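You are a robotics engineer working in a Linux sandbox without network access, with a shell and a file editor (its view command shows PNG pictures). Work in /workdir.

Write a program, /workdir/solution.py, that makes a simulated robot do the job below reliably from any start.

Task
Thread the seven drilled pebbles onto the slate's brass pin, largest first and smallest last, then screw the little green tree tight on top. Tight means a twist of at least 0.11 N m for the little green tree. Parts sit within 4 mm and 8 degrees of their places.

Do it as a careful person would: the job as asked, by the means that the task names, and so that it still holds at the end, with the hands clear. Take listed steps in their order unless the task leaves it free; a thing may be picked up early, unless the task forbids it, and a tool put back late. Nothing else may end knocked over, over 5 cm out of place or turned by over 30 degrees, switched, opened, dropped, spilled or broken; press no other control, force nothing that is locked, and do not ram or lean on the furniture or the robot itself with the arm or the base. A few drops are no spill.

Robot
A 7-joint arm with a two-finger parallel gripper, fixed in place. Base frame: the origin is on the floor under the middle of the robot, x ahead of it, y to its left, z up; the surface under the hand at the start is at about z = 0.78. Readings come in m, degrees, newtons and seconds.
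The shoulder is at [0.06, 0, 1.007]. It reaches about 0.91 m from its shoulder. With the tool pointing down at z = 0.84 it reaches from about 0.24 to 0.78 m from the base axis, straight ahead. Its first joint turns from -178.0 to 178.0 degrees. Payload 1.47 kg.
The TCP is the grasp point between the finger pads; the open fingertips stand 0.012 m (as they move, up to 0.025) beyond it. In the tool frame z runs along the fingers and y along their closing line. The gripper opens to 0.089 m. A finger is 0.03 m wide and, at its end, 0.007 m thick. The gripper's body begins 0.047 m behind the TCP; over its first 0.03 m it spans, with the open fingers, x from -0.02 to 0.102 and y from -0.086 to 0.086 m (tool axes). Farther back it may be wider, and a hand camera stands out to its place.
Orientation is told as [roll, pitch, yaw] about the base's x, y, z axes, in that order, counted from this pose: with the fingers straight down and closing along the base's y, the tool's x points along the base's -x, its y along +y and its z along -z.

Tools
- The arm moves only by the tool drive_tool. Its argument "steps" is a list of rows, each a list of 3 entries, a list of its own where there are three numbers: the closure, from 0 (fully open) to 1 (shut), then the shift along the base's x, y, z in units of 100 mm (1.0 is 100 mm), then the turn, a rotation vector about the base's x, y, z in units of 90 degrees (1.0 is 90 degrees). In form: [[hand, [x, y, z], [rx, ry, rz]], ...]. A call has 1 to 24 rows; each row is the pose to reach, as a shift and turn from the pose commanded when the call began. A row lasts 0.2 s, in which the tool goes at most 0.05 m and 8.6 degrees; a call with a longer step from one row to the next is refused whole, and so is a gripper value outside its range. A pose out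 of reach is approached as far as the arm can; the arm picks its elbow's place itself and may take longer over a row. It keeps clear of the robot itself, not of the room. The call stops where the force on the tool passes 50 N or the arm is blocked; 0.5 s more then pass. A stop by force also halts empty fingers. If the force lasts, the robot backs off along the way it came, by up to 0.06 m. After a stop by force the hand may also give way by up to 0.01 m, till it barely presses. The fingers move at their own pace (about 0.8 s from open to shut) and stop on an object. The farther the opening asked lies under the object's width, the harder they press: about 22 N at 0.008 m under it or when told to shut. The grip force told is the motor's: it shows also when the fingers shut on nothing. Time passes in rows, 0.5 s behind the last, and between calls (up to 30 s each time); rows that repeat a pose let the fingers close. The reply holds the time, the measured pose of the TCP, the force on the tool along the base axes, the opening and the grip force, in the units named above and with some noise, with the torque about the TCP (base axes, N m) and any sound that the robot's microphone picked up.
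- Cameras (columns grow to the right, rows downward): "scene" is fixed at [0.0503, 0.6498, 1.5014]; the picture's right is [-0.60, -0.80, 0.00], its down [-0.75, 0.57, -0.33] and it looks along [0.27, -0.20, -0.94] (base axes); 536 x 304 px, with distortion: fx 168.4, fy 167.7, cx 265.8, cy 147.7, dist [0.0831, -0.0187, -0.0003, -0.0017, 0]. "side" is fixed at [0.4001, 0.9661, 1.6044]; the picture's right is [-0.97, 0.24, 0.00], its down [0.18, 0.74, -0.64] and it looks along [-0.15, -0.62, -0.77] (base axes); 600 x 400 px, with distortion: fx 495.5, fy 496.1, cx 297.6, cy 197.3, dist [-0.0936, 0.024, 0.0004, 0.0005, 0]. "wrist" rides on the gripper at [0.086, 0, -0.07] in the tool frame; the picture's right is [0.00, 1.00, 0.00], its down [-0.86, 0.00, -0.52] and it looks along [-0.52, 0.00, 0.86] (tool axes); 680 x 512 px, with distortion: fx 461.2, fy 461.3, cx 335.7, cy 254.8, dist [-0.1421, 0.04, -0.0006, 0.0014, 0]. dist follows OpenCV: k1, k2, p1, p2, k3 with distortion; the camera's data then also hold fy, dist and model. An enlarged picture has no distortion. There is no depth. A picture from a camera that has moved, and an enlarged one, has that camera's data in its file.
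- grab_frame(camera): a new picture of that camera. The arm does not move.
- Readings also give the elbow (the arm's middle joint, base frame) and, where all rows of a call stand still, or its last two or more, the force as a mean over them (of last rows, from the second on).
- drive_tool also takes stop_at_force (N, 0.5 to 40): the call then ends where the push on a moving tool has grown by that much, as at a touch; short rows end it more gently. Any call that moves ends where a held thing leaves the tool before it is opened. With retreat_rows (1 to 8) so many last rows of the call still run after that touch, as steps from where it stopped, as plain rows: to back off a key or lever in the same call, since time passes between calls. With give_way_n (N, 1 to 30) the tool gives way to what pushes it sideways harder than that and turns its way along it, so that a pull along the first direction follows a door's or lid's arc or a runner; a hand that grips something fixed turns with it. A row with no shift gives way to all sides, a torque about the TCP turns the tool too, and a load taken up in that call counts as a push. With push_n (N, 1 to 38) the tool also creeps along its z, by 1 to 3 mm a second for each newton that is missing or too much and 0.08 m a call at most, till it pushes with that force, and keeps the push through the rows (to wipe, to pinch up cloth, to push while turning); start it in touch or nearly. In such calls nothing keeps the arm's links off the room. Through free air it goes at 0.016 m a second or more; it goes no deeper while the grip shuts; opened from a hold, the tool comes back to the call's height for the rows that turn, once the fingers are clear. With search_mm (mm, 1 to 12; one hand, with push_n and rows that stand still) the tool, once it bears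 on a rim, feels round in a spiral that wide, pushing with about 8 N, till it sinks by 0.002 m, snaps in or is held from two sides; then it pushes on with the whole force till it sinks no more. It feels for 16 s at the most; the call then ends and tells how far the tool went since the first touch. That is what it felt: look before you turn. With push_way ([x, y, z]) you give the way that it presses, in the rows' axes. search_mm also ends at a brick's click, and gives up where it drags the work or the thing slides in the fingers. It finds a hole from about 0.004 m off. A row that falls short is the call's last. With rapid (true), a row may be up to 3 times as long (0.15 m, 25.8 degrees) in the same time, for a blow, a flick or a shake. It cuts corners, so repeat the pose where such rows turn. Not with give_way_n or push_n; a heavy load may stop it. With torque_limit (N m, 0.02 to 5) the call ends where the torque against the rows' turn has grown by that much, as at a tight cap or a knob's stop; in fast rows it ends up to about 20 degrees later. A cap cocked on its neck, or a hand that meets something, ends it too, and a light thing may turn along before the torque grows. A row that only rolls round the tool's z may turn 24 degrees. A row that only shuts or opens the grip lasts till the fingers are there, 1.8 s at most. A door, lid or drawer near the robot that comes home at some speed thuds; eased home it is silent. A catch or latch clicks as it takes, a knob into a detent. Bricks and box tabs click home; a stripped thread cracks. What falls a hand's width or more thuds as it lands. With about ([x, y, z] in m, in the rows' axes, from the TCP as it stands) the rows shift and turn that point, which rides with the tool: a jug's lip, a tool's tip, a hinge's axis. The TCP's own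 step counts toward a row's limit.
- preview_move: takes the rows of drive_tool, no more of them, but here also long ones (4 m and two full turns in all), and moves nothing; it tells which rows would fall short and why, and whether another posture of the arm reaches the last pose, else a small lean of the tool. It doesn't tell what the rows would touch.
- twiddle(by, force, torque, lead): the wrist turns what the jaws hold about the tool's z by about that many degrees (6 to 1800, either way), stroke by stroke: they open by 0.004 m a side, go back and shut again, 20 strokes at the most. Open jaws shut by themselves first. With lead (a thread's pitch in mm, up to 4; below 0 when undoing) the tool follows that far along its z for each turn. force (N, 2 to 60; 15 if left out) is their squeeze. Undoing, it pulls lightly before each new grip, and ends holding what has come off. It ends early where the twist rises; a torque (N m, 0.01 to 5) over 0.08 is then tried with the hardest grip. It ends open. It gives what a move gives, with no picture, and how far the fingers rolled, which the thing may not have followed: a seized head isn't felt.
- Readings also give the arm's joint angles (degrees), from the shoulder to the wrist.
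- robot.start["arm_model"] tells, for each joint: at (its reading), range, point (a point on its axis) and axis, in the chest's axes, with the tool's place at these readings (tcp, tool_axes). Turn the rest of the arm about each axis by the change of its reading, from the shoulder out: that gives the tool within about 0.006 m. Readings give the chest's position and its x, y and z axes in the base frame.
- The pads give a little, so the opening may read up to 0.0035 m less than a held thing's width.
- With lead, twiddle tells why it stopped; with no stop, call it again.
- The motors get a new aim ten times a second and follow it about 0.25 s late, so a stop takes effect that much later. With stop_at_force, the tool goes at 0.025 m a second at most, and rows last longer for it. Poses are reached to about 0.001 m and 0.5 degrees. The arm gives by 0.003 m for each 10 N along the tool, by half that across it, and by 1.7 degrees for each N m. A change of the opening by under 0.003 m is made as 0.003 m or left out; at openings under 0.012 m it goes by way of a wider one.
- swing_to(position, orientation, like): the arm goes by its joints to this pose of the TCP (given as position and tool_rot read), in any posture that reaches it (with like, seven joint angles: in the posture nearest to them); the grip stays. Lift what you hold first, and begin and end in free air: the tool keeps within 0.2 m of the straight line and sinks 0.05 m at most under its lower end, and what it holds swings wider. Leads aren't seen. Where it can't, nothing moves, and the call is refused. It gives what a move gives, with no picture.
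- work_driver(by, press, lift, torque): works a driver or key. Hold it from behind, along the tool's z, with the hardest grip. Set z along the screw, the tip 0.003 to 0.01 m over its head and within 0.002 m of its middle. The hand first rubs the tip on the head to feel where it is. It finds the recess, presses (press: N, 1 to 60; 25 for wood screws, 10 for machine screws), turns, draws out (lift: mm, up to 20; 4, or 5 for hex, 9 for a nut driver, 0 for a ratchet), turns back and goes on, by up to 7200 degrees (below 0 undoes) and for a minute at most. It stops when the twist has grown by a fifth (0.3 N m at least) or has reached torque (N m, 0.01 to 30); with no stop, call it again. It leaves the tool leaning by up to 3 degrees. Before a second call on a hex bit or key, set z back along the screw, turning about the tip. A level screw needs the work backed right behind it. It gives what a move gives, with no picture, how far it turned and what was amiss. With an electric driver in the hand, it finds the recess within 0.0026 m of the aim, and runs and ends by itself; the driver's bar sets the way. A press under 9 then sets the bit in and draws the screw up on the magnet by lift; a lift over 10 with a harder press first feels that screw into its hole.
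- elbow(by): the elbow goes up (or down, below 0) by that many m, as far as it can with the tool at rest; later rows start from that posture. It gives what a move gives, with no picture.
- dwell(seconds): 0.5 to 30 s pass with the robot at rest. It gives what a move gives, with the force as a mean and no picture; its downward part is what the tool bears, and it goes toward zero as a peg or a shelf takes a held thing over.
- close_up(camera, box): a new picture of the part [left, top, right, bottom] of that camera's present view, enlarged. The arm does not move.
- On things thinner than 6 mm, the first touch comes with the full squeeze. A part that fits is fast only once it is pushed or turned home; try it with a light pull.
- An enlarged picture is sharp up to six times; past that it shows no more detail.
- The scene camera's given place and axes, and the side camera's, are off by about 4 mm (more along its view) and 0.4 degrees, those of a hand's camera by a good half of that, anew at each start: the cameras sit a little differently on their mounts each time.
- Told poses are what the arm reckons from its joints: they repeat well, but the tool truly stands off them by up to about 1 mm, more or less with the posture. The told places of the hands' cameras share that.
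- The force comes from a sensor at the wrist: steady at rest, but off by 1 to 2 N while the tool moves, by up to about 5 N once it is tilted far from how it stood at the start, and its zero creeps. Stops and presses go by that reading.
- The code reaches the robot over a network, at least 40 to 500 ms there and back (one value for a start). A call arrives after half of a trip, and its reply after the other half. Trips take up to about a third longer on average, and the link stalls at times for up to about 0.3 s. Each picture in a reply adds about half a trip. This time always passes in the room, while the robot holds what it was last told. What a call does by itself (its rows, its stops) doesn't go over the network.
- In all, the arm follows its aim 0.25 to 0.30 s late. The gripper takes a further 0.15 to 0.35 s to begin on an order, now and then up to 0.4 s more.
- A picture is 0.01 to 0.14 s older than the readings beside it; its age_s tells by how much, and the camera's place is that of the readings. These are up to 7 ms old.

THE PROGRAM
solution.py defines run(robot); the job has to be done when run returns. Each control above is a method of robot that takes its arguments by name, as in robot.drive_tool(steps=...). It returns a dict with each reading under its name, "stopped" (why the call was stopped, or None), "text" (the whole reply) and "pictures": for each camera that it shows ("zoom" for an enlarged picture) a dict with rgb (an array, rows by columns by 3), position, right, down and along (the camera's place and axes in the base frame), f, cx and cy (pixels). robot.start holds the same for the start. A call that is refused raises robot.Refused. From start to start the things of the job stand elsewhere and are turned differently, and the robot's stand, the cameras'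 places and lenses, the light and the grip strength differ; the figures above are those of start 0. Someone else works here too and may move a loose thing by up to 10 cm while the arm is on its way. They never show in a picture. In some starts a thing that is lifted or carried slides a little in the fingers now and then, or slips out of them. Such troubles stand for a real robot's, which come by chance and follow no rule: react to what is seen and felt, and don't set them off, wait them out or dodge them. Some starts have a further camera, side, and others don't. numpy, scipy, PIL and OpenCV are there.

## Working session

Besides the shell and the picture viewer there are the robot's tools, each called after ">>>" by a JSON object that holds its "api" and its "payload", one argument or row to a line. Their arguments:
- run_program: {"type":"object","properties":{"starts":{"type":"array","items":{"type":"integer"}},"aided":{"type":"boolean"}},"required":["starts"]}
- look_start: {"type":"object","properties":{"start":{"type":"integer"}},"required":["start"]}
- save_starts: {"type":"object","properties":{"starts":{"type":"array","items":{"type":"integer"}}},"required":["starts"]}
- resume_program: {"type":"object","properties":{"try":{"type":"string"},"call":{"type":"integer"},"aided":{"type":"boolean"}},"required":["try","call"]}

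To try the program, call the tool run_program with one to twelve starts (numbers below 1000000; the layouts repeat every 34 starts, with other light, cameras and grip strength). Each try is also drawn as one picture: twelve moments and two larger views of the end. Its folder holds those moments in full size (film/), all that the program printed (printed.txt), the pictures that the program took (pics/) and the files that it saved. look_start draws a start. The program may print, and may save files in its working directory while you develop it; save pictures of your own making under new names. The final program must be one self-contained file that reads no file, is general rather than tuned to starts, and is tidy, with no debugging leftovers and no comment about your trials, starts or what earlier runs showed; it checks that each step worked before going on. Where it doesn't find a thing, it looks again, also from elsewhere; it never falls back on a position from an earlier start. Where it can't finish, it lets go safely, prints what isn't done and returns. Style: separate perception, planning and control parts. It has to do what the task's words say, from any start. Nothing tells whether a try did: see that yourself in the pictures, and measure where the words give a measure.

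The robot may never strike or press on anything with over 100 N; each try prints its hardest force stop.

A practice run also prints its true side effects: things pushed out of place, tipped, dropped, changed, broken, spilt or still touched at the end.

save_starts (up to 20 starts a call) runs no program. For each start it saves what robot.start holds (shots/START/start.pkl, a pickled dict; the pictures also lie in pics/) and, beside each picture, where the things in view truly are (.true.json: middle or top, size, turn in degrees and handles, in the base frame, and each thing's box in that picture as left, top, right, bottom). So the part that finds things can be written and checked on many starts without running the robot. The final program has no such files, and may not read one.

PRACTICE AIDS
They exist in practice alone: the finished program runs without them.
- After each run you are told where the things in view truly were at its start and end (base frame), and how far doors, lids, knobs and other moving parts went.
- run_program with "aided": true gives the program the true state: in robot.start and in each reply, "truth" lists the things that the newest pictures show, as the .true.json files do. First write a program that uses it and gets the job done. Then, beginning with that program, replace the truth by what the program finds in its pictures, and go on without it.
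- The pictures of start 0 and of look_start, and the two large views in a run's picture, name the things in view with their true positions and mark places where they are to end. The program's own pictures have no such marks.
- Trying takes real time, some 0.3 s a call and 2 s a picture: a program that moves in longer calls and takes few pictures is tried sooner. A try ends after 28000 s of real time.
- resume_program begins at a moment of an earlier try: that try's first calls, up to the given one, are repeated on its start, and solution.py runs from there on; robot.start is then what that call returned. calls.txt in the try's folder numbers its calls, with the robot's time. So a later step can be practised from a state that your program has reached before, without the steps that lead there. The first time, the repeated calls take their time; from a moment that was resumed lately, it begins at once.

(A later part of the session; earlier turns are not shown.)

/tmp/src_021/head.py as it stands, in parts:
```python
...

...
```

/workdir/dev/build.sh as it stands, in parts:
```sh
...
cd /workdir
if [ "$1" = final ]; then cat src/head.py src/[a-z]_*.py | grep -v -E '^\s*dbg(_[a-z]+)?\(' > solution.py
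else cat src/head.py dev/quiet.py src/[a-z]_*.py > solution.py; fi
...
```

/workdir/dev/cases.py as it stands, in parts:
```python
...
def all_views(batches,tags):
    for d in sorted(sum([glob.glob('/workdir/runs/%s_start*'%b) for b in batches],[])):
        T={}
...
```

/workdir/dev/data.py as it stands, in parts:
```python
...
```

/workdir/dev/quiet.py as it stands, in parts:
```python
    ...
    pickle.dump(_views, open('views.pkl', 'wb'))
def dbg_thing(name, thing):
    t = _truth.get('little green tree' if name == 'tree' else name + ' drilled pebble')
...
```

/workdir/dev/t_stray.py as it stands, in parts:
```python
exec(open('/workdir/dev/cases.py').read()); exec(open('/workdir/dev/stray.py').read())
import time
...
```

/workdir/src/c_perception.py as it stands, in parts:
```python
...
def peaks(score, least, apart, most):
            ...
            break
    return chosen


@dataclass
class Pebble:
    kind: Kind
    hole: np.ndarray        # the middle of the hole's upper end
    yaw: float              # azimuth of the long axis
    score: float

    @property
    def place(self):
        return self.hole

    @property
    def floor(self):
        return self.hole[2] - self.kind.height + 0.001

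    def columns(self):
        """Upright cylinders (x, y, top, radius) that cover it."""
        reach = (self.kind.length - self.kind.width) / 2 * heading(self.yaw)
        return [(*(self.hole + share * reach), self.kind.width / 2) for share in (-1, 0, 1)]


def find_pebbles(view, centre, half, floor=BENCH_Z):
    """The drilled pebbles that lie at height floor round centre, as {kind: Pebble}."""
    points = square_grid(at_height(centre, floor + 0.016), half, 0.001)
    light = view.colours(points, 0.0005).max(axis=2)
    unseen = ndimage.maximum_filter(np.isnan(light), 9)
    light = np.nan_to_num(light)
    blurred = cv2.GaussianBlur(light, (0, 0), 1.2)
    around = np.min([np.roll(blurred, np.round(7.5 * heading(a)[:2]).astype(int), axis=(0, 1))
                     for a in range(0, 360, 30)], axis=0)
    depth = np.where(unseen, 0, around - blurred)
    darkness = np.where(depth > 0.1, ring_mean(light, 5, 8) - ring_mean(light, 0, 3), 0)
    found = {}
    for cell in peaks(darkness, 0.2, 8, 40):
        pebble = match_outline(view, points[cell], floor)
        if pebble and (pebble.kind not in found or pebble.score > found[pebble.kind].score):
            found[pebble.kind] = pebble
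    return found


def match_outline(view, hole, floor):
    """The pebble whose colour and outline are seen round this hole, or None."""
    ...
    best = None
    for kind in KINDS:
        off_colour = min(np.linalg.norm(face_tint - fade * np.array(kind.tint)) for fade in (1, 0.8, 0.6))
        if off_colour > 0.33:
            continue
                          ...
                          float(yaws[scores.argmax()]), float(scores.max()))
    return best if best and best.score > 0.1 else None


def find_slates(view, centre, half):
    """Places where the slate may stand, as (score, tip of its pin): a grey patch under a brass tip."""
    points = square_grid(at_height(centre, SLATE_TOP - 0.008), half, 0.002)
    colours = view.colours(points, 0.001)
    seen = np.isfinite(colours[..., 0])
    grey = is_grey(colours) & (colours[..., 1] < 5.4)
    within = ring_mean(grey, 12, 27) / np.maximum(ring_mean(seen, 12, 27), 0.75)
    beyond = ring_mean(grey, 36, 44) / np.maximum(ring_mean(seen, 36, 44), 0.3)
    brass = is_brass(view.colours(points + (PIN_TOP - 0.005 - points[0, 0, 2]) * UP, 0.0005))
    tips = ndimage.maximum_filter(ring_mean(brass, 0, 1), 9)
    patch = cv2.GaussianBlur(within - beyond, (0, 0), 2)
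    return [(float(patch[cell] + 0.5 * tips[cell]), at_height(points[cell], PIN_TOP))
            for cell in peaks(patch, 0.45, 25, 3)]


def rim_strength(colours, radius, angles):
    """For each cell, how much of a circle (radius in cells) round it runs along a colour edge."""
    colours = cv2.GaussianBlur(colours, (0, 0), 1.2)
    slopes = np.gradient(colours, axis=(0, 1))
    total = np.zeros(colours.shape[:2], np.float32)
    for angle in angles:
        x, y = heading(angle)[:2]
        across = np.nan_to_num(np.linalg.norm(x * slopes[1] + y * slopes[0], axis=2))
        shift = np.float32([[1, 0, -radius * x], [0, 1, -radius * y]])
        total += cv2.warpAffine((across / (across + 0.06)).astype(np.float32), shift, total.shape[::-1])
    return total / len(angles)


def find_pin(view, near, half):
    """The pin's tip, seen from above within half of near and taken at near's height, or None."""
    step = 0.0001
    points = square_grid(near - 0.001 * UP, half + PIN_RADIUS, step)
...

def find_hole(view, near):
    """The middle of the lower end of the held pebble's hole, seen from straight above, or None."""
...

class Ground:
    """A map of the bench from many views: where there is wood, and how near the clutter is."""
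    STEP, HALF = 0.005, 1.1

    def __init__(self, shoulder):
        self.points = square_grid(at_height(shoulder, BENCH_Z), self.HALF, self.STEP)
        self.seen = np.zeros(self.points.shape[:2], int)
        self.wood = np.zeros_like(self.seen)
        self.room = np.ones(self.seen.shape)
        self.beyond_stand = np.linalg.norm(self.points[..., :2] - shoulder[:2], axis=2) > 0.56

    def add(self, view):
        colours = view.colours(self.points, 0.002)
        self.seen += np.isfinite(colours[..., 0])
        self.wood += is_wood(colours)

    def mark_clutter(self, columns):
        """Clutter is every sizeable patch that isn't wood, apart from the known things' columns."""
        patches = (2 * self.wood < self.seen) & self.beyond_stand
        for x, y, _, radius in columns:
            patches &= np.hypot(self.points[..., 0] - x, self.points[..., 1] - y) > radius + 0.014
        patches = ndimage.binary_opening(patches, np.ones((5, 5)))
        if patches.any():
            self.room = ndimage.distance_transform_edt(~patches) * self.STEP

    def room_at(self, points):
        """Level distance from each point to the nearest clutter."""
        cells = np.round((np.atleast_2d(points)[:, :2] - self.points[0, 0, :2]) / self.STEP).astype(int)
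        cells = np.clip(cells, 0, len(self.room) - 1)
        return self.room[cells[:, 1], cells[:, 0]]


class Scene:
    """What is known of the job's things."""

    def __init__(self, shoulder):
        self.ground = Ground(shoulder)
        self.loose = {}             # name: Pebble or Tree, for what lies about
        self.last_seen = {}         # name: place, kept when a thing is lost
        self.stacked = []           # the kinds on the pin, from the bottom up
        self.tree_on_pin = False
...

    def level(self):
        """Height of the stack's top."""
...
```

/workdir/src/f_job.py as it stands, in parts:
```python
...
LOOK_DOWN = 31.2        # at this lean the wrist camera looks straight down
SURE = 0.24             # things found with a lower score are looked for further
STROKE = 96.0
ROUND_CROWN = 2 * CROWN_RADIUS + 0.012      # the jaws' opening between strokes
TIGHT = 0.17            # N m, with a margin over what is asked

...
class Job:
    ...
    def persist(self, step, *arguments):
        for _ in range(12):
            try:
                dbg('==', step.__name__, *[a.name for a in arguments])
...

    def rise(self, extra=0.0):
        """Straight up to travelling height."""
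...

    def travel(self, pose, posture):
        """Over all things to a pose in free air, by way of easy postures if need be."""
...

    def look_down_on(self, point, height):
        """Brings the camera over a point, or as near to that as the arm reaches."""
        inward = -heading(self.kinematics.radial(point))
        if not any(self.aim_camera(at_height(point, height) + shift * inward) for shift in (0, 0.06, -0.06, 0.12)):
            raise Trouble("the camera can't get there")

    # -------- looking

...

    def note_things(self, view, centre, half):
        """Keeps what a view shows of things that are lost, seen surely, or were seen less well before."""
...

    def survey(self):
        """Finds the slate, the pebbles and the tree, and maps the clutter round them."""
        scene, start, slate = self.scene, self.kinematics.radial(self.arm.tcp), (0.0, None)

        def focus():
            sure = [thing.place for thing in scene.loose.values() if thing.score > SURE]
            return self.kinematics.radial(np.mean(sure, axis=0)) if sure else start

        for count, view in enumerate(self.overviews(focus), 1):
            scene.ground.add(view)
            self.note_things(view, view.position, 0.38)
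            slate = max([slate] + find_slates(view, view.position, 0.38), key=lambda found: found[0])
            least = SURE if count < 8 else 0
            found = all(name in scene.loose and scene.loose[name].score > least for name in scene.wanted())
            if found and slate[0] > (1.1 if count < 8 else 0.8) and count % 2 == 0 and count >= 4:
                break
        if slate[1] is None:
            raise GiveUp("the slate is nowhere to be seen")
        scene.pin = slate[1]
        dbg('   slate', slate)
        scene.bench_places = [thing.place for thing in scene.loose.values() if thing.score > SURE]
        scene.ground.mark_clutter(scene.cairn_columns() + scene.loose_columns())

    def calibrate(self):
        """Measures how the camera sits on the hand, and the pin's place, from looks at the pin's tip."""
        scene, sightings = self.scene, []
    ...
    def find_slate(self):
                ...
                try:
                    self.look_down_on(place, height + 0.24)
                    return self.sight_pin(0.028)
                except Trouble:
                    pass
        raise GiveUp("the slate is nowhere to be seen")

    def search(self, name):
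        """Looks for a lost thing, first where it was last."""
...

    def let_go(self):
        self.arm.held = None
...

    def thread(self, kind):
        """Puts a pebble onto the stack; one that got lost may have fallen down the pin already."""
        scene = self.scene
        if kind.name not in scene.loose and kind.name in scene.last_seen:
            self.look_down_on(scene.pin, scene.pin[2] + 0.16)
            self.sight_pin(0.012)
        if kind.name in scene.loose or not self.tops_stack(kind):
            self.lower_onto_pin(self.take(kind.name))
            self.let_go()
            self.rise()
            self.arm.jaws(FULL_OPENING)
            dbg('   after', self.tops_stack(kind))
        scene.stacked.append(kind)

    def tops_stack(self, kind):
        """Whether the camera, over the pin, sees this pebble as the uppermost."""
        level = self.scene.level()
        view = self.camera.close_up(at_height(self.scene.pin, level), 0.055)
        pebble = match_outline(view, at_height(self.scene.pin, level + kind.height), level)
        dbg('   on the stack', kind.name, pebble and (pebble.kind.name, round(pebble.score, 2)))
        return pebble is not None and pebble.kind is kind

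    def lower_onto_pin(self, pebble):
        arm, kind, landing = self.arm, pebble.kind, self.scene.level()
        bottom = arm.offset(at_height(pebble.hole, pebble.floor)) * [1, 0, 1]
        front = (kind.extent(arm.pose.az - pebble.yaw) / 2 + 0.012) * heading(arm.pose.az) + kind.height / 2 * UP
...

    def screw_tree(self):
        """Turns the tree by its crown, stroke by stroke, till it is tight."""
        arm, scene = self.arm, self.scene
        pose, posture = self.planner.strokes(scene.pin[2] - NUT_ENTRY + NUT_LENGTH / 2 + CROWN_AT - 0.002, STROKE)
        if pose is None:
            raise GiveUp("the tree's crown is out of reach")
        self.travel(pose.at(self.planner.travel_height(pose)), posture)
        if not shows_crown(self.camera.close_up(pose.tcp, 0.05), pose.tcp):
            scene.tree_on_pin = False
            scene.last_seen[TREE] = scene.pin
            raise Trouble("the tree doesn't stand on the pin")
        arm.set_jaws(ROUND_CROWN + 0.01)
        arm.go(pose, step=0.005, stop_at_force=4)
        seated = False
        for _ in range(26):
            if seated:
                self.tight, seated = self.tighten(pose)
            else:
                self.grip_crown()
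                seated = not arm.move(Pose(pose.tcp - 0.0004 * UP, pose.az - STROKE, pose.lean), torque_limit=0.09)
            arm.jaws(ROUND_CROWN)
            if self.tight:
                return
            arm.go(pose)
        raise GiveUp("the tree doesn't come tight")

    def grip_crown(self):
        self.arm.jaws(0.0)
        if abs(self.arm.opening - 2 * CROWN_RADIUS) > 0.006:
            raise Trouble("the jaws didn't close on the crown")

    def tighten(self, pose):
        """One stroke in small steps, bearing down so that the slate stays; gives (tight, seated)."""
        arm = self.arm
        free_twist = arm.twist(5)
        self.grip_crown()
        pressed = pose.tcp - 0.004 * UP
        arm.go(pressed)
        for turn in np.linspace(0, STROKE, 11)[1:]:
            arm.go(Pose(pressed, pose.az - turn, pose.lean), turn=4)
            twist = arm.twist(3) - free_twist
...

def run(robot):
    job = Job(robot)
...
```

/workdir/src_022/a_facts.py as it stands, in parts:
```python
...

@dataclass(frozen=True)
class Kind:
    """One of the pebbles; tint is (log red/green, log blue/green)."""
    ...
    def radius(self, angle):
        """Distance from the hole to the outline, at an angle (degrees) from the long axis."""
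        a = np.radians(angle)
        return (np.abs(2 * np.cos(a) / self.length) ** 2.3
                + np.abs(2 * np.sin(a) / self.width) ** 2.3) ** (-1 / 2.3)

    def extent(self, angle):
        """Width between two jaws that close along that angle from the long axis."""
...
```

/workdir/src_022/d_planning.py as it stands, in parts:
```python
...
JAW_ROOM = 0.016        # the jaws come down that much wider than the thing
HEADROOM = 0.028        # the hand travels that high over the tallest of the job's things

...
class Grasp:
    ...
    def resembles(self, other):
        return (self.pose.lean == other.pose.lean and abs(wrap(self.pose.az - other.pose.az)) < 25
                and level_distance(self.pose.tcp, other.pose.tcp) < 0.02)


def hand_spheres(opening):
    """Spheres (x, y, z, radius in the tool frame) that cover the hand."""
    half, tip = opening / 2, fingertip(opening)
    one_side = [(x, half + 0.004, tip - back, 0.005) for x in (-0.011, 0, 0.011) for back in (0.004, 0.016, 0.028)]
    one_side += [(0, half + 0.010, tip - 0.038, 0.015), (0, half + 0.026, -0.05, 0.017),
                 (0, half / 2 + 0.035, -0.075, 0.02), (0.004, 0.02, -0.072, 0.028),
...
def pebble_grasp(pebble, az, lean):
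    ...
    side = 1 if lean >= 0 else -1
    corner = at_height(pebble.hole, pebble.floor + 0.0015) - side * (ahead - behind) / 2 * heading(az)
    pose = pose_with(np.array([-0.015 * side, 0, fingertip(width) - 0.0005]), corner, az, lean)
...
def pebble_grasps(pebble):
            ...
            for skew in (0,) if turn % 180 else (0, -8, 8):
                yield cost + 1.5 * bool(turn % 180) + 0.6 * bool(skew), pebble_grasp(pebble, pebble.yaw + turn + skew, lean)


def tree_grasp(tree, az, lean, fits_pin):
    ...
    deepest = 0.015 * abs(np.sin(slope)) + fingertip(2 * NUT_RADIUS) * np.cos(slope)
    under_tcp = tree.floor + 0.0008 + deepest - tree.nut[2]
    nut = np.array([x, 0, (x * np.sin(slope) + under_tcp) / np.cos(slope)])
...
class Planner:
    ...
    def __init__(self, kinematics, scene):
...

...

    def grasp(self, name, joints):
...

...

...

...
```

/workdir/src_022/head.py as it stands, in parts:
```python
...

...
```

```bash
cd /workdir && python3 - <<'E'
def sub(f,a,b):
    s=open(f).read(); assert s.count(a)==1,(f,a,s.count(a)); open(f,'w').write(s.replace(a,b))
def between(f,a,b,new):
    s=open(f).read(); assert s.count(a)==1,(f,a,s.count(a)); i=s.index(a); j=len(s) if b is None else s.index(b,i); open(f,'w').write(s[:i]+new+s[j:])
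P='src/c_perception.py'; J='src/f_job.py'; D='src/d_planning.py'; A='src/a_facts.py'

# ---- facts
sub(A,'''        a = np.radians(angle)
        return (np.abs(2 * np.cos(a) / self.length) ** 2.3
                + np.abs(2 * np.sin(a) / self.width) ** 2.3) ** (-1 / 2.3)
''','''        return oval_radius(self.length, self.width, angle)
''')
sub(A,'''@dataclass(frozen=True)
class Kind:''','''def oval_radius(length, width, angle):
    """The radius of a pebble's outline, a slightly squared ellipse, at an angle (degrees) from its long axis."""
    a = np.radians(angle)
    return (np.abs(2 * np.cos(a) / length) ** 2.3 + np.abs(2 * np.sin(a) / width) ** 2.3) ** (-1 / 2.3)


@dataclass(frozen=True)
class Kind:''')
sub(A,'''    def extent(self, angle):''','''    def off_colour(self, tints):
        """How far tints lie from its own, which glare may fade."""
        return np.min([np.linalg.norm(tints - fade * np.array(self.tint), axis=-1) for fade in (1, 0.8, 0.6)], axis=0)

    def extent(self, angle):''')

# ---- perception
between(P,'@dataclass\nclass Pebble:','def match_outline','''@dataclass
class Stray:
    """A thing that stands, leans or is wedged in, so that it has to be pushed before it can be taken."""
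    place: np.ndarray       # its middle, at the height where it is best pushed
    yaw: float
    length: float
    width: float
    score: float


@dataclass
class Pebble:
    """A pebble that lies flat."""
    kind: Kind
    place: np.ndarray       # the middle of the hole's upper end
    yaw: float              # azimuth of the long axis
    score: float

    @property
    def name(self):
        return self.kind.name

    @property
    def sure(self):
        return self.score > 0.28

    def columns(self):
        """Upright cylinders (x, y, top, radius) that cover it."""
        reach = (self.kind.length - self.kind.width) / 2 * heading(self.yaw)
        return [(*(self.place + share * reach), self.kind.width / 2) for share in (-1, 0, 1)]

    def as_stray(self):
        return Stray(at_height(self.place, BENCH_Z + 0.005), self.yaw, self.kind.length, self.kind.width, self.score)

    def found_again(self, view):
        """This pebble as a view from close by shows it, or None."""
        pebbles = find_pebbles(view, self.place, 0.02, [self.kind])
        if not pebbles:
            return None
        return replace(pebbles[0], yaw=self.yaw + wrap(pebbles[0].yaw - self.yaw, 180))


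def find_pebbles(view, centre, half, kinds=KINDS):
    """The drilled pebbles that lie on the bench round centre, the best match first."""
    points = square_grid(at_height(centre, BENCH_Z + 0.016), half, 0.001)
    light = view.colours(points, 0.0005).max(axis=2)
    unseen = ndimage.maximum_filter(np.isnan(light), 9)
    light = np.nan_to_num(light)
    blurred = cv2.GaussianBlur(light, (0, 0), 1.2)
    around = np.min([np.roll(blurred, np.round(7.5 * heading(a)[:2]).astype(int), axis=(0, 1))
                     for a in range(0, 360, 30)], axis=0)
    depth = np.where(unseen, 0, around - blurred)
    darkness = np.where(depth > 0.1, ring_mean(light, 5, 8) - ring_mean(light, 0, 3), 0)
    matches = [match_outline(view, points[cell], BENCH_Z, kinds) for cell in peaks(darkness, 0.2, 8, 40)]
    return best_first(pebble for pebble in matches if pebble and pebble.score > 0.15)


''')
sub(P,"def match_outline(view, hole, floor):","def match_outline(view, hole, floor, kinds=KINDS):")
sub(P,'''    for kind in KINDS:
        off_colour = min(np.linalg.norm(face_tint - fade * np.array(kind.tint)) for fade in (1, 0.8, 0.6))
''','''    for kind in kinds:
        off_colour = kind.off_colour(face_tint)
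''')
sub(P,'''    return best if best and best.score > 0.1 else None

''','''    return best if best and best.score > 0.1 else None


def find_stray_pebbles(view, centre, half, kind):
    """Ovals of this pebble's colour, of any shape that it can show from above, the best match first."""
    step = 0.0015
    points = square_grid(at_height(centre, BENCH_Z + 0.021), half, step)
    colours = view.colours(points, 0.0005)
    down, across = np.gradient(np.dstack([colours.mean(axis=2), 2.5 * tint(colours)]), axis=(0, 1))
    slopes = np.nan_to_num(across + 1j * down)
    edges = ((slopes ** 2).sum(axis=2) / ((np.abs(slopes) ** 2).sum(axis=2) + 0.04 ** 2)).astype(np.complex64)
    best, shapes = np.zeros(edges.shape, np.float32), np.zeros(edges.shape + (3,))
    for shape in product(range(0, 180, 12), kind.length * np.array([0.86, 0.93, 1.0, 1.08]),
                         np.linspace(kind.height, 1.08 * kind.width, 7)):
        kernel = oval_kernel(shape[0], shape[1] / step, shape[2] / step)
        fit = cv2.filter2D(edges.real, -1, kernel.real) + cv2.filter2D(edges.imag, -1, kernel.imag)
        shapes[fit > best] = shape
        best = np.maximum(best, fit)
    score = best * ring_mean(kind.off_colour(tint(colours)) < 0.22, 0, 5)
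    return [Stray(points[cell], *shapes[cell], float(score[cell])) for cell in peaks(score, 0.65, 10, 8)]


def oval_kernel(yaw, length, width):
    """A pebble's outline (sizes in cells) as squared complex normals, which match edges of either sign."""
    angles = np.arange(0, 360, 5.0)
    unit = oval_radius(1, 1, angles) * np.exp(1j * np.radians(angles))
    rim = (length * unit.real + 1j * width * unit.imag) * np.exp(1j * np.radians(yaw))
    normals = 1j * (np.roll(rim, 1) - np.roll(rim, -1))
    kernel = np.zeros((65, 65), np.complex64)
    cells = np.round(rim + 32 + 32j)
    np.add.at(kernel, (cells.imag.astype(int), cells.real.astype(int)), (normals / np.abs(normals)) ** 2 / len(rim))
    return kernel

''')
sub(P,'''    return chosen

''','''    return chosen


def best_first(things):
    return sorted(things, key=lambda thing: -thing.score)

''')
between(P,'@dataclass\nclass Tree:','def find_hole','''@dataclass
class Tree:
    """The tree as it lies on its side."""
    nut: np.ndarray         # the middle of the nut
    yaw: float              # azimuth from the nut to the crown
    score: float
    name = TREE

    @property
    def place(self):
        return self.along(CROWN_AT / 2)

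    @property
    def sure(self):
        return self.score > 0.62

    def along(self, distance):
        """The point on the tree's axis that far from the nut's middle."""
        slope = np.radians(TREE_SLOPE)
        return self.nut + distance * (np.cos(slope) * heading(self.yaw) + np.sin(slope) * UP)

    def columns(self):
        """Upright cylinders (x, y, top, radius) that cover it."""
        return [(*(self.along(distance) + radius * UP), radius) for distance, radius
                in ((0, NUT_RADIUS), (CROWN_AT / 2, 0.006), (CROWN_AT, CROWN_RADIUS))]

    def as_stray(self):
        return Stray(at_height(self.place, BENCH_Z + 0.008), self.yaw, TREE_LENGTH + 0.025, 2 * CROWN_RADIUS, self.score)

    def found_again(self, view):
        """The tree as a view from close by shows it, or None."""
        trees = find_trees(view, self.place, 0.075)
        if not trees:
            return None
        return replace(trees[0], yaw=self.yaw + wrap(trees[0].yaw - self.yaw))


def is_foliage(view, points):
    """Where a millimetre grid of points shows speckled green."""
    colours = view.colours(points, 0.0004)
    light = np.nan_to_num(colours[..., 1], nan=4.5)
    rough = ring_mean(np.abs(light - cv2.GaussianBlur(light, (0, 0), 2)) > 0.09, 0, 4)
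    return is_leaf(colours) & (rough > 0.25)


def find_trees(view, centre, half):
    """Brass nuts on the bench with a green crown at the right distance, the best match first."""
    points = square_grid(at_height(centre, BENCH_Z + 0.016), half, 0.001)
    crown = is_foliage(view, points + 0.010 * UP)
    brass = is_brass(view.colours(points, 0.0004))
    nuts = ring_mean(brass, 0, 8) - ring_mean(brass, 15, 20)
    trees = []
    for cell in peaks(nuts, 0.3, 15, 12):
        offsets = points[crown] - points[cell]
        distance = np.hypot(offsets[:, 0], offsets[:, 1])
        near = offsets[(distance > 0.035) & (distance < 0.072)]
        if len(near) < 100:
            continue
        middle = np.median(near, axis=0)
        bunched = (np.linalg.norm(near - middle, axis=1) < 0.026).sum()
        score = float(nuts[cell] * min(1.0, bunched / 300))
        if score > 0.3:
            rough = Tree(at_height(points[cell], BENCH_Z + NUT_RADIUS + 0.001), azimuth(middle), score)
            trees.append(centre_tree(view, rough))
    return best_first(filter(None, trees))


def centre_tree(view, tree):
    """The tree, placed by its nut's free end and its crown's middle; None if the nut hasn't the right size."""
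    points = square_grid(tree.nut, 0.028, 0.0004)
    brass = ndimage.binary_opening(is_brass(view.colours(points, 0.0002)), np.ones((4, 4)))
    blobs, count = ndimage.label(ndimage.binary_closing(brass, np.ones((6, 6))))
    crown = square_grid(tree.along(CROWN_AT), 0.032, 0.0004)
    leaves = crown[is_leaf(view.colours(crown, 0.0002))]
    if not count or len(leaves) < 200:
        return None
    nut = points[blobs == 1 + np.bincount(blobs.ravel())[1:].argmax()]
    around = np.radians(np.arange(0, 360, 10))[:, None]
    for _ in range(2):
        way, side = heading(tree.yaw), heading(tree.yaw + 90)
        rim = np.cos(around) * side + np.sin(around) * np.cross(tree.along(1) - tree.nut, side)
        rim = view.slide(tree.along(-NUT_LENGTH / 2) + NUT_RADIUS * rim, tree.nut[2])
        along = np.percentile(nut @ way, 0.5) - (rim @ way).min()
        flanks = np.percentile((nut - tree.nut) @ side, (1, 99))
        skew = np.percentile((leaves - tree.nut) @ side, (0.5, 99.5)).mean() - flanks.mean()
        tree = Tree(tree.nut + along * way + flanks.mean() * side, tree.yaw + np.degrees(skew / CROWN_AT), tree.score)
    return tree if 0.015 < np.ptp(flanks) < 0.032 else None


def find_stray_trees(view, centre, half):
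    """Patches of foliage that may be the tree's crown, the densest first."""
    points = square_grid(at_height(centre, BENCH_Z + 0.033), half, 0.001)
    density = cv2.GaussianBlur(ring_mean(is_foliage(view, points), 0, 1000 * CROWN_RADIUS), (0, 0), 4)
    return [Stray(points[cell], 0, 2 * CROWN_RADIUS, 2 * CROWN_RADIUS, float(density[cell]))
            for cell in peaks(density, 0.04, 30, 12)]


''')
between(P,'class Ground:','    def level(self):','''class Ground:
    """A map of the bench from many views: where it is bare, and how near the clutter is."""
    STEP, HALF = 0.005, 1.1

    def __init__(self, shoulder):
        self.points = square_grid(at_height(shoulder, BENCH_Z), self.HALF, self.STEP)
        self.seen = np.zeros(self.points.shape[:2], int)
        self.wood = np.zeros_like(self.seen)
        self.bare = np.ones(self.seen.shape, bool)
        self.room = np.ones(self.seen.shape)
        self.beyond_stand = np.linalg.norm(self.points[..., :2] - shoulder[:2], axis=2) > 0.56

    def add(self, view):
        colours = view.colours(self.points, 0.002)
        self.seen += np.isfinite(colours[..., 0])
        self.wood += is_wood(colours)

    def mark_clutter(self, columns):
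        """Clutter is every sizeable patch that isn't wood, apart from the known things' columns."""
        free = 2 * self.wood >= np.maximum(self.seen, 1)
        for x, y, _, radius in columns:
            free |= np.hypot(self.points[..., 0] - x, self.points[..., 1] - y) < radius + 0.014
        self.bare = ring_mean(free, 0, 3) > 0.65
        patches = ndimage.binary_opening(~free & (self.seen > 0) & self.beyond_stand, np.ones((5, 5)))
        if patches.any():
            self.room = ndimage.distance_transform_edt(~patches) * self.STEP

    def cells(self, points):
        cells = np.round((points[..., :2] - self.points[0, 0, :2]) / self.STEP).astype(int)
        cells = np.clip(cells, 0, len(self.room) - 1)
        return cells[..., 1], cells[..., 0]

    def room_at(self, points):
        """Level distance from each point to the nearest clutter."""
        return self.room[self.cells(points)]

    def is_bare(self, point):
        return self.bare[self.cells(point)]


class Scene:
    """What is known of the job's things."""

    def __init__(self, shoulder):
        self.ground = Ground(shoulder)
        self.loose = {}             # name: Pebble or Tree, for what lies about
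        self.last_seen = {}         # name: place, kept when a thing is lost
        self.stacked = []           # the kinds on the pin, from the bottom up
        self.tree_on_pin = False
        self.pin = np.array([np.nan, np.nan, PIN_TOP])      # its tip
        self.pin_lost = False
        self.bench_places = []      # where things have lain, so there is bench

    def wanted(self):
        """Names of the things that are not on the pin yet."""
        return [kind.name for kind in KINDS if kind not in self.stacked] + ([] if self.tree_on_pin else [TREE])

    def note(self, view, centre, half):
        """Takes in the wanted things that a view shows lying on the bench, and gives them, the best match first."""
        found = [thing for thing in find_pebbles(view, centre, half) + find_trees(view, centre, half)
                 if thing.name in self.wanted() and self.is_credible(view, thing)]
        for thing in reversed(found):
            known = self.loose.get(thing.name)
            moved = known and thing.sure and level_distance(thing.place, known.place) > 0.015
            if known is None or moved or thing.score > known.score:
                self.keep(thing)
        return found

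    def keep(self, thing):
        self.loose[thing.name], self.last_seen[thing.name] = thing, thing.place
        dbg_thing(thing.name, thing)

    def is_credible(self, view, thing):
        """A doubtful match counts only on bare bench, and none counts on the slate or in the stack's picture."""
        points = np.array(thing.columns())[:, :3]
        on_cairn = any(level_distance(point, self.pin) < SLATE_RADIUS - 0.012 or self.behind_stack(view, point)
                       for point in points)
        return not on_cairn and (thing.sure or all(map(self.ground.is_bare, points)))

    def behind_stack(self, view, point):
        return any(level_distance(view.slide(point, top), self.pin) < radius - 0.004
                   for _, _, top, radius in self.cairn_columns()[1:])

    def strays(self, view, centre, half, name):
        """What a view shows that may be this thing in an awkward pose, the best match first."""
        if name == TREE:
            found = find_stray_trees(view, centre, half)
        else:
            found = find_stray_pebbles(view, centre, half, next(kind for kind in KINDS if kind.name == name))
        others = self.loose_columns(but=name)
        dbg('   strays', [(np.round(s.place[:2], 3).tolist(), round(s.score, 2), bool(self.ground.is_bare(s.place))) for s in found])
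        return [stray for stray in found
                if self.ground.is_bare(stray.place) and not self.behind_stack(view, stray.place)
                and all(level_distance(stray.place, column) > column[3] - 0.004 for column in others)]

''')
sub('src/head.py',"from dataclasses import dataclass\n","from dataclasses import dataclass, replace\nfrom itertools import product\n")

# ---- planning
sub(D,'''                and level_distance(self.pose.tcp, other.pose.tcp) < 0.02)
''','''                and level_distance(self.pose.tcp, other.pose.tcp) < 0.02)

    def following(self, before, after):
        """This grasp, made for a thing seen as before, on the same thing seen as after."""
        turn = after.yaw - before.yaw
        tcp = after.place + Rotation.from_euler("z", turn, degrees=True).apply(self.pose.tcp - before.place)
        return replace(self, pose=Pose(tcp, self.pose.az + turn, self.pose.lean))
''')
sub(D,"corner = at_height(pebble.hole, pebble.floor + 0.0015)","corner = at_height(pebble.place, BENCH_Z + 0.0015)")
sub(D,"under_tcp = tree.floor + 0.0008","under_tcp = BENCH_Z + 0.0008")
sub(D,"""                yield cost + 1.5 * bool(turn % 180) + 0.6 * bool(skew), pebble_grasp(pebble, pebble.yaw + turn + skew, lean)
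""","""                grasp = pebble_grasp(pebble, pebble.yaw + turn + skew, lean)
                yield cost + 1.5 * bool(turn % 180) + 0.6 * bool(skew), grasp
""")
sub(D,"""        self.failed = []            # grasps that didn't work""","""        self.tried = []             # grasps and pushes already tried on the thing at hand""")
sub(D,"HEADROOM = 0.028 ","PUSH = 0.045            # a stray is pushed that far\nHEADROOM = 0.028 ")
between(D,'    def grasp(self, name, joints):','    def over_pin','''    def staleness(self, grasp):
        return 2.5 * sum(map(grasp.resembles, self.tried))

    def grasp(self, thing, joints):
        """The best way to take a loose thing; None if there is none, or too many have failed where it lies."""
        if sum(level_distance(grasp.pose.tcp, thing.place) < 0.035 for grasp in self.tried) >= 4:
            return None
        columns = self.scene.cairn_columns() + self.scene.loose_columns(but=thing.name)
        options = [(cost + self.crowding(grasp.pose, grasp.opening, columns) + self.staleness(grasp), grasp.pose, grasp)
                   for cost, grasp in (tree_grasps(thing) if thing.name == TREE else pebble_grasps(thing))]
        grasp, posture = self.cheapest(options, joints)
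        return grasp and replace(grasp, joints=posture)

    def bench_spots(self):
        """Places that are surely on the bench: where things have lain, and halfway between those."""
        places = self.scene.bench_places
        return [(a + b) / 2 for i, a in enumerate(places) for b in places[:i + 1]]

    def room_round(self, spot):
        """Level distance from a spot to the nearest thing."""
        gaps = [level_distance(spot, column) - column[3]
                for column in self.scene.cairn_columns() + self.scene.loose_columns()]
        return min(*gaps, self.scene.ground.room_at(spot))

    def push(self, stray, joints):
        """Where the shut fingertips go down and how they move, to push a stray over and toward free bench."""
        columns = self.scene.cairn_columns() + self.scene.loose_columns()
        on_edge = stray.width < 0.58 * stray.length
        options = []
        for az in range(0, 360, 30):
            way, landing = heading(az), stray.place + PUSH * heading(az)
            astray = min(level_distance(landing, spot) for spot in self.bench_spots())
            cost = 60 * (astray + max(0, 0.05 - self.room_round(landing)))
            cost += 6 * on_edge * np.cos(np.radians(az - stray.yaw)) ** 2
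            start = stray.place - (np.abs(np.cos(np.radians(az - stray.yaw))) * (stray.length - stray.width) / 2
                                   + stray.width / 2 + 0.014) * way
            stroke = (PUSH + 0.007) * way
            for z, side, lean in product({start[2], max(start[2], SLATE_TOP + 0.003)}, (90, -90), (0, 25, 45)):
                corner = np.array([-0.015 if lean else 0, 0, fingertip(0)])
                grasp = Grasp(pose_with(corner, at_height(start, z), az + side, lean), 0, False)
                crowding = max(self.crowding(replace(grasp.pose, tcp=grasp.pose.tcp + share * stroke), 0, columns)
                               for share in (0, 0.5, 1))
                options.append((cost + crowding + self.staleness(grasp) + 200 * (z - start[2]) + lean / 60,
                                grasp.pose, (grasp, stroke)))
        best, posture = self.cheapest(options, joints)
        return best and (replace(best[0], joints=posture), best[1])

''')
sub(D,"for aside in (35, 50, 65)]","for aside in (35, 50, 65, 85, 105)]")
between(D,'        places = self.scene.bench_places\n        columns = np.array','            awkward =','''        columns = self.scene.cairn_columns() + self.scene.loose_columns()
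        options = []
        for spot in self.bench_spots():
            room = self.room_round(spot)
''')
between(D,'    def strokes(self','    def route(','''    def strokes(self, z):
        """First pose, posture over it and angle of the strokes that turn the crown, at height z; or None."""
        middle = at_height(self.scene.pin, z)
        radial = self.kinematics.radial(middle)
        best = (np.inf, None)
        for lean, sweep in product((0, 12, 24, 36, 48), (96, 64)):
            for posture in self.kinematics.postures(middle, radial, lean)[:1]:
                ends = [self.kinematics.solve(middle, tool_axes(radial + side * sweep / 2, lean), posture)
                        for side in (1, -1)]
                pose = Pose(middle, radial + sweep / 2, lean)
                over = pose.at(self.travel_height(pose))
                ends.append(None if ends[0] is None else self.kinematics.solve(over.tcp, over.axes, ends[0]))
                if all(end is not None for end in ends):
                    cost = max(map(self.kinematics.strain, ends)) + lean / 24 + 200 / sweep
                    best = min(best, (cost, (pose, ends[2], sweep)), key=lambda option: option[0])
        return best[1]

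''')

# ---- job
sub(J,'''SURE = 0.24             # things found with a lower score are looked for further
STROKE = 96.0
''','')
sub(J,'''        for _ in range(12):
            try:''','''        """Repeats a step till it works, each time from a free hand and a known slate."""
        self.planner.tried.clear()
        for _ in range(16):
            try:''')
between(J,'    def rise(self','    def travel(','''    def rise(self):
        """Straight up to travelling height."""
        goal = at_height(self.arm.tcp, self.planner.travel_height(self.arm.pose))
        if self.arm.tcp[2] < goal[2] - 0.003 and not self.arm.move(goal, step=0.03):
            posture = self.kinematics.solve(goal, self.arm.axes, self.arm.joints, margin=2.0)
            risen = posture is not None and self.swing(posture)
            if not risen and self.arm.tcp[2] < goal[2] - HEADROOM + 0.008:
                raise Trouble("the hand can't rise")

''')
between(J,'    def look_down_on(','    # -------- looking','''    def look_down_on(self, point, height):
        """Brings the camera over a point, or as near to that as the arm reaches; False if that can't be done."""
        inward = -heading(self.kinematics.radial(point))
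        return any(self.aim_camera(at_height(point, height) + shift * inward) for shift in (0, 0.06, -0.06, 0.12))

''')
between(J,'    def note_things(','    def calibrate(','''    def survey(self):
        """Finds the slate, the pebbles and the tree, and maps the clutter round them."""
        scene, start, slate = self.scene, self.kinematics.radial(self.arm.tcp), (0.0, None)

        def sure():
            return [thing for thing in scene.loose.values() if thing.sure]

        def focus():
            return self.kinematics.radial(np.mean([thing.place for thing in sure()], axis=0)) if sure() else start

        for count, view in enumerate(self.overviews(focus), 1):
            scene.ground.add(view)
            scene.note(view, view.position, 0.38)
            slate = max([slate] + find_slates(view, view.position, 0.38), key=lambda found: found[0])
            found, least = (sure(), 1.1) if count < 8 else (scene.loose, 0.8)
            if len(found) == len(scene.wanted()) and slate[0] > least and count % 2 == 0 and count >= 4:
                break
        if slate[1] is None:
            raise GiveUp("the slate is nowhere to be seen")
        scene.pin = slate[1]
        dbg('   slate', slate)
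        scene.bench_places = [thing.place for thing in sure()] + [at_height(scene.pin, BENCH_Z)]
        scene.ground.mark_clutter(scene.cairn_columns() + [column for thing in sure() for column in thing.columns()])

''')
sub(J,'''                try:
                    self.look_down_on(place, height + 0.24)
                    return self.sight_pin(0.028)
                except Trouble:
                    pass
''','''                try:
                    if self.look_down_on(place, height + 0.24):
                        return self.sight_pin(0.028)
                except Trouble:
                    continue
''')
between(J,'    def search(self','    def let_go(','''    def leads(self, name):
        """Places where a thing may be: first where it lay, then what the views round there suggest."""
        scene = self.scene
        if name in scene.loose:
            yield scene.loose[name].place
        for view in self.views_round(scene.last_seen.get(name, scene.pin)):
            yield from (thing.place for thing in scene.note(view, view.position, 0.38) if thing.name == name)
            yield from (stray.place for stray in scene.strays(view, view.position, 0.3, name))

    def locate(self, name):
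        """A thing as a look straight down on it shows it: lying ready to be taken, or as a stray."""
        scene, looked = self.scene, []
        for place in self.leads(name):
            if all(level_distance(place, other) > 0.03 for other in looked) and self.look_down_on(place, 1.1):
                looked.append(place)
                scene.loose.pop(name, None)
                view = self.camera.close_up(place, 0.13)
                scene.note(view, place, 0.13)
                if name in scene.loose:
                    return scene.loose[name]
                for stray in scene.strays(view, place, 0.1, name):
                    return stray
        raise GiveUp(f"the {name} one is nowhere to be seen")

    # -------- taking and putting down

    def take(self, name):
        """Grips a loose thing so that it can go onto the pin, and gives it as it lay."""
        thing = self.locate(name)
        grasp = None if isinstance(thing, Stray) else self.planner.grasp(thing, self.arm.joints)
        if grasp is None:
            self.scene.loose.pop(name, None)
            self.scene.last_seen[name] = thing.place
            self.push_clear(thing if isinstance(thing, Stray) else thing.as_stray())
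            raise Trouble("it lies awkwardly")
        dbg('   grasp', grasp.pose.tcp, 'aside %.0f lean %.0f width %.4f' % (wrap(grasp.pose.az - self.kinematics.radial(grasp.pose.tcp)), grasp.pose.lean, grasp.width), np.round(grasp.joints))
        self.planner.tried.append(grasp)
        thing = self.grip(thing, grasp)
        if not grasp.fits_pin:
            raise Trouble("it has to be taken anew at a handier place")
        return thing

    def push_clear(self, stray):
        """Pushes a stray over, or out from where it is wedged, with the shut fingertips."""
        plan = self.planner.push(stray, self.arm.joints)
        if plan is None:
            raise Trouble("there is no way to get at it")
        start, stroke = plan
        dbg('!! push', stray, start.pose, stroke)
        self.planner.tried.append(start)
        self.travel(start.pose.at(self.planner.travel_height(start.pose)), start.joints)
        self.arm.jaws(0.0)
        if self.arm.move(start.pose, step=0.005, stop_at_force=4):
            self.arm.move(start.pose.tcp + stroke, step=0.003, stop_at_force=4)
        self.rise()

    def grip(self, thing, planned):
        """Goes down to a thing, looks at it once more from close by, and shuts the jaws on it; gives it as seen."""
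        arm = self.arm
        self.travel(planned.pose.at(self.planner.travel_height(planned.pose)), planned.joints)
        arm.jaws(planned.opening)
        arm.go(planned.pose.tcp + 0.06 * UP, step=0.006, stop_at_force=6)
        seen = thing.found_again(self.camera.close_up(thing.place, 0.075))
        dbg_thing(thing.name, seen)
        if seen is None or level_distance(seen.place, thing.place) > 0.012 or abs(seen.yaw - thing.yaw) > 20:
            raise Trouble("it isn't where it was")
        grasp = planned.following(thing, seen)
        arm.go(grasp.pose.at(grasp.pose.tcp[2] + 0.05), step=0.01)
        arm.go(grasp.pose, step=0.005, stop_at_force=6)
        arm.jaws(grasp.width - 0.009)
        if abs(arm.opening - grasp.width) > 0.005:
            raise Trouble("the jaws didn't close on it")
        del self.scene.loose[thing.name]
        arm.held = grasp
        arm.set_jaws(0.0)
        return seen

    def free_hand(self):
        """Sets what the hand holds down on a free place, else where it lay, and loosens the jaws."""
        arm, grasp = self.arm, self.arm.held
        if grasp:
            self.rise()
            pose, posture = self.planner.set_down(grasp, arm.joints)
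            if pose is None:
                pose, posture = grasp.pose, grasp.joints
            self.travel(pose.at(self.planner.travel_height(pose)), posture)
            arm.move(pose.tcp - 0.001 * UP, step=0.005, stop_at_force=5)
            self.scene.last_seen[self.scene.wanted()[0]] = pose.tcp
        if arm.reading["grip_force"] > 3:
            self.let_go()

''')
between(J,'    def thread(self','    def lower_onto_pin','''    def thread(self, kind):
        """Puts a pebble onto the stack; one that got lost may have fallen down the pin already."""
        scene = self.scene
        lost = kind.name in scene.last_seen and kind.name not in scene.loose
        if lost and self.look_down_on(scene.pin, scene.pin[2] + 0.16):
            self.sight_pin(0.012)
            if self.uppermost(kind) is kind:
                return scene.stacked.append(kind)
        self.lower_onto_pin(self.take(kind.name))
        self.let_go()
        self.rise()
        self.arm.jaws(FULL_OPENING)
        if self.uppermost(kind) not in (kind, None):
            raise Trouble("the pebble doesn't lie on the stack")
        scene.stacked.append(kind)

    def uppermost(self, expected):
        """The kind of pebble that the camera, over the pin, sees on top of the stack; None if it sees none."""
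        level = self.scene.level()
        view = self.camera.close_up(at_height(self.scene.pin, level), 0.055)
        pebble = match_outline(view, at_height(self.scene.pin, level + expected.height), level)
        dbg('   on the stack', expected.name, pebble and (pebble.kind.name, round(pebble.score, 2)))
        return pebble and pebble.kind

''')
sub(J,"at_height(pebble.hole, pebble.floor)","at_height(pebble.place, BENCH_Z)")
between(J,'    def screw_tree(self','def run(robot)','''    def screw_tree(self):
        """Turns the tree by its crown, stroke by stroke, till it is tight."""
        arm, scene = self.arm, self.scene
        plan = self.planner.strokes(scene.pin[2] - NUT_ENTRY + NUT_LENGTH / 2 + CROWN_AT - 0.002)
        if plan is None:
            raise GiveUp("the tree's crown is out of reach")
        pose, posture, sweep = plan
        dbg('   strokes lean', pose.lean, sweep)
        self.travel(pose.at(self.planner.travel_height(pose)), posture)
        if not shows_crown(self.camera.close_up(pose.tcp, 0.05), pose.tcp):
            scene.tree_on_pin = False
            scene.last_seen[TREE] = scene.pin
            raise Trouble("the tree doesn't stand on the pin")
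        arm.set_jaws(ROUND_CROWN + 0.01)
        arm.go(pose, step=0.005, stop_at_force=4)
        seated = False
        for _ in range(MOST_TURN // sweep):
            if seated:
                self.tight, seated = self.tighten(pose, sweep)
            else:
                self.grip_crown()
                seated = not arm.move(Pose(pose.tcp - 0.0004 * UP, pose.az - sweep, pose.lean), torque_limit=0.09)
            arm.jaws(ROUND_CROWN)
            arm.move(pose)
            if self.tight:
                return
        raise GiveUp("the tree doesn't come tight")

    def grip_crown(self):
        self.arm.jaws(0.0)
        if abs(self.arm.opening - 2 * CROWN_RADIUS) > 0.006:
            raise Trouble("the jaws didn't close on the crown")

    def tighten(self, pose, sweep):
        """One stroke in small steps, bearing down so that the slate stays; gives (tight, seated)."""
        arm = self.arm
        free_twist = arm.twist(5)
        self.grip_crown()
        pressed = pose.tcp - 0.004 * UP
        arm.go(pressed)
        for turn in range(8, sweep + 1, 8):
            arm.go(Pose(pressed, pose.az - turn, pose.lean), turn=4)
            twist = arm.twist(3) - free_twist
            dbg('   twist %.3f turn %.0f' % (twist, turn), arm.force)
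            if twist > TIGHT:
                return True, True
        return False, twist > 0.03

    def withdraw(self):
        """Puts down what the hand holds, if need be right where it is, and leaves the hand high over all things."""
        for attempt in range(4):
            try:
                if self.arm.held and attempt >= 2:
                    self.arm.move(at_height(self.arm.tcp, BENCH_Z), step=0.005, stop_at_force=4)
                    self.let_go()
                self.free_hand()
                self.rise()
                self.swing_through(self.planner.hub(self.arm.tcp))
                return
            except (Trouble, self.robot.Refused) as trouble:
                print(f"While withdrawing, {trouble}.")


''')
sub(J,"TIGHT = 0.17 ","MOST_TURN = 2500        # degrees; the thread is shorter\nTIGHT = 0.17 ")
E
sed -i "s/^def dbg_thing(name, thing):/def dbg_thing(name, thing):\n    if thing is None: return dbg('   not seen', name)/" dev/quiet.py
grep -n "\.hole\|\.floor\|SURE\|STROKE\|note_things\|look_again\|failed" src/*.py; dev/build.sh; python3 -m pyflakes solution.py 2>/dev/null | head
```

```text
src/d_planning.py:163:        """The best way to take a loose thing; None if there is none, or too many have failed where it lies."""
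1693 solution.py
```

```bash
cd /workdir && cat > dev/t_reach.py <<'E'
exec(open('/workdir/dev/lib.py').read())
import time
s=start(0); K=Kinematics(s); q=np.array(s['joint angles'])
for r in (0.28,0.32,0.36,0.40,0.45,0.55,0.65,0.72,0.76,0.79,0.82,0.85):
    S=Scene(K.shoulder); S.pin=at_height(K.shoulder+r*heading(50),PIN_TOP); P=Planner(K,S); out=[]
    for z,lean in ((SLATE_TOP,49),(0.908,49),(PIN_TOP-0.006,70),(PIN_TOP-0.006,60),(PIN_TOP-0.006,80)):
        p,qq=P.over_pin(np.array([-0.015,0,0.02]),lean,z,0.06,q)
        out.append('NONE' if p is None else '%d(%.1f)'%(wrap(p.az-50),K.strain(qq)))
    S.tree_on_pin=True; pl=P.strokes(0.985)
    looks=[bool(K.postures((lambda p:p.tcp)(pose_with(np.array([0.086,0,-0.07]),S.pin+h*UP,50+a,l)),50+a,l)) for a,l,h in ((0,31,.25),(45,20,.16),(45,49,.17),(-45,20,.19))]
    print(r,out,pl and (pl[0].lean,pl[2],np.round(pl[1])),looks)
E
python3 dev/t_reach.py
cat > dev/t_stree.py <<'E'
exec(open('/workdir/dev/cases.py').read())
for d,i in (('025_0',74),('025_0',75),('025_0',76),('025_0',77),('025_28',58),('025_28',59),('022_21',78),('022_21',81)):
    r=views('/workdir/runs/'+d.replace('_','_start'))[i]; v=view_of(r)
    T={t['name']:t for t in r['truth']}; c=T.get(tname(TREE),{}).get('centre',[0,0])
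    print(d,i,[(round(level_distance(s.place,c)*1000),round(s.score,2)) for s in find_stray_trees(v,v.position,0.3)],[(round(level_distance(s.place,c)*1000),round(s.score,2)) for s in find_trees(v,v.position,0.3)])
E
python3 dev/t_stree.py; python3 - <<'E'
import sys; sys.path.insert(0,'/workdir/dev')
from truth import *
print(sorted(round(float(np.hypot(*(truth(i)['slate cairn base']['c'][:2]-[0.06,0]))),2) for i in range(34)))
E
```

```text
0.28 ['105(0.1)', '105(0.1)', '85(0.2)', '85(0.1)', '85(0.3)'] (0, 96, array([ 54., -39.,  -3., 136.,  -2.,  84., -46.])) [True, True, True, True]
0.32 ['85(0.1)', '105(0.1)', '85(0.2)', '85(0.2)', '105(0.3)'] (0, 96, array([ 53., -31.,  -2., 131.,  -1.,  81., -47.])) [True, True, True, True]
0.36 ['85(0.1)', '105(0.1)', '105(0.2)', '105(0.1)', '105(0.2)'] (0, 96, array([ 52., -23.,  -2., 125.,  -1.,  79., -47.])) [True, True, True, True]
0.4 ['85(0.1)', '105(0.1)', '105(0.1)', '105(0.1)', '105(0.2)'] (0, 96, array([ 51., -15.,  -1., 118.,  -0.,  78., -48.])) [True, True, True, True]
0.45 ['105(0.1)', '105(0.1)', '105(0.2)', '105(0.1)', '105(0.2)'] (0, 96, array([ 50.,  -6.,  -0., 108.,  -0.,  77., -48.])) [True, True, True, True]
0.55 ['105(0.1)', '85(0.2)', '85(0.3)', '85(0.2)', '85(0.3)'] (0, 96, array([ 49.,  14.,   1.,  84.,  -0.,  82., -48.])) [True, True, True, True]
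0.65 ['85(0.1)', '85(0.1)', '85(0.3)', '85(0.2)', '85(0.3)'] (12, 96, array([ 45.,  31.,   2.,  62.,   8.,  80., -52.])) [True, True, True, True]
0.72 ['65(0.2)', '65(0.2)', '65(0.4)', '65(0.3)', '65(0.5)'] (24, 96, array([ 42.,  45.,   4.,  43.,  16.,  78., -55.])) [True, True, True, True]
0.76 ['50(0.2)', '50(0.2)', '65(0.3)', '50(0.3)', '65(0.4)'] (36, 96, array([ 39.,  50.,   8.,  39.,  24.,  71., -59.])) [True, True, True, True]
0.79 ['50(0.2)', '50(0.2)', '50(0.4)', '50(0.3)', '50(0.6)'] (48, 96, array([ 34.,  53.,  17.,  41.,  29.,  61., -65.])) [True, False, True, False]
0.82 ['35(0.1)', '35(0.1)', '50(0.4)', '35(0.3)', '50(0.5)'] (48, 64, array([ 39.,  51.,  12.,  46.,  25.,  47., -50.])) [True, False, True, False]
0.85 ['35(1.8)', '35(2.0)', '35(0.4)', '35(0.3)', '35(0.7)'] None [False, False, False, False]
025_0 74 [(224, 0.16), (8, 0.1)] []
025_0 75 [(2, 0.1), (200, 0.07)] []
025_0 76 [(8, 0.23)] []
025_0 77 [(222, 0.2), (6, 0.12)] []
025_28 58 [(268, 0.26), (23, 0.24)] [(1, 0.98)]
025_28 59 [(23, 0.29)] [(2, 0.94)]
022_21 78 [(25, 0.23), (228, 0.09)] [(6, 0.53)]
022_21 81 [(24, 0.15), (221, 0.07)] [(1, 0.84)]
[0.47, 0.49, 0.5, 0.51, 0.51, 0.52, 0.52, 0.53, 0.54, 0.55, 0.55, 0.56, 0.56, 0.57, 0.57, 0.57, 0.58, 0.6, 0.61, 0.62, 0.62, 0.62, 0.64, 0.66, 0.66, 0.67, 0.67, 0.68, 0.68, 0.69, 0.69, 0.69, 0.69, 0.7]
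```

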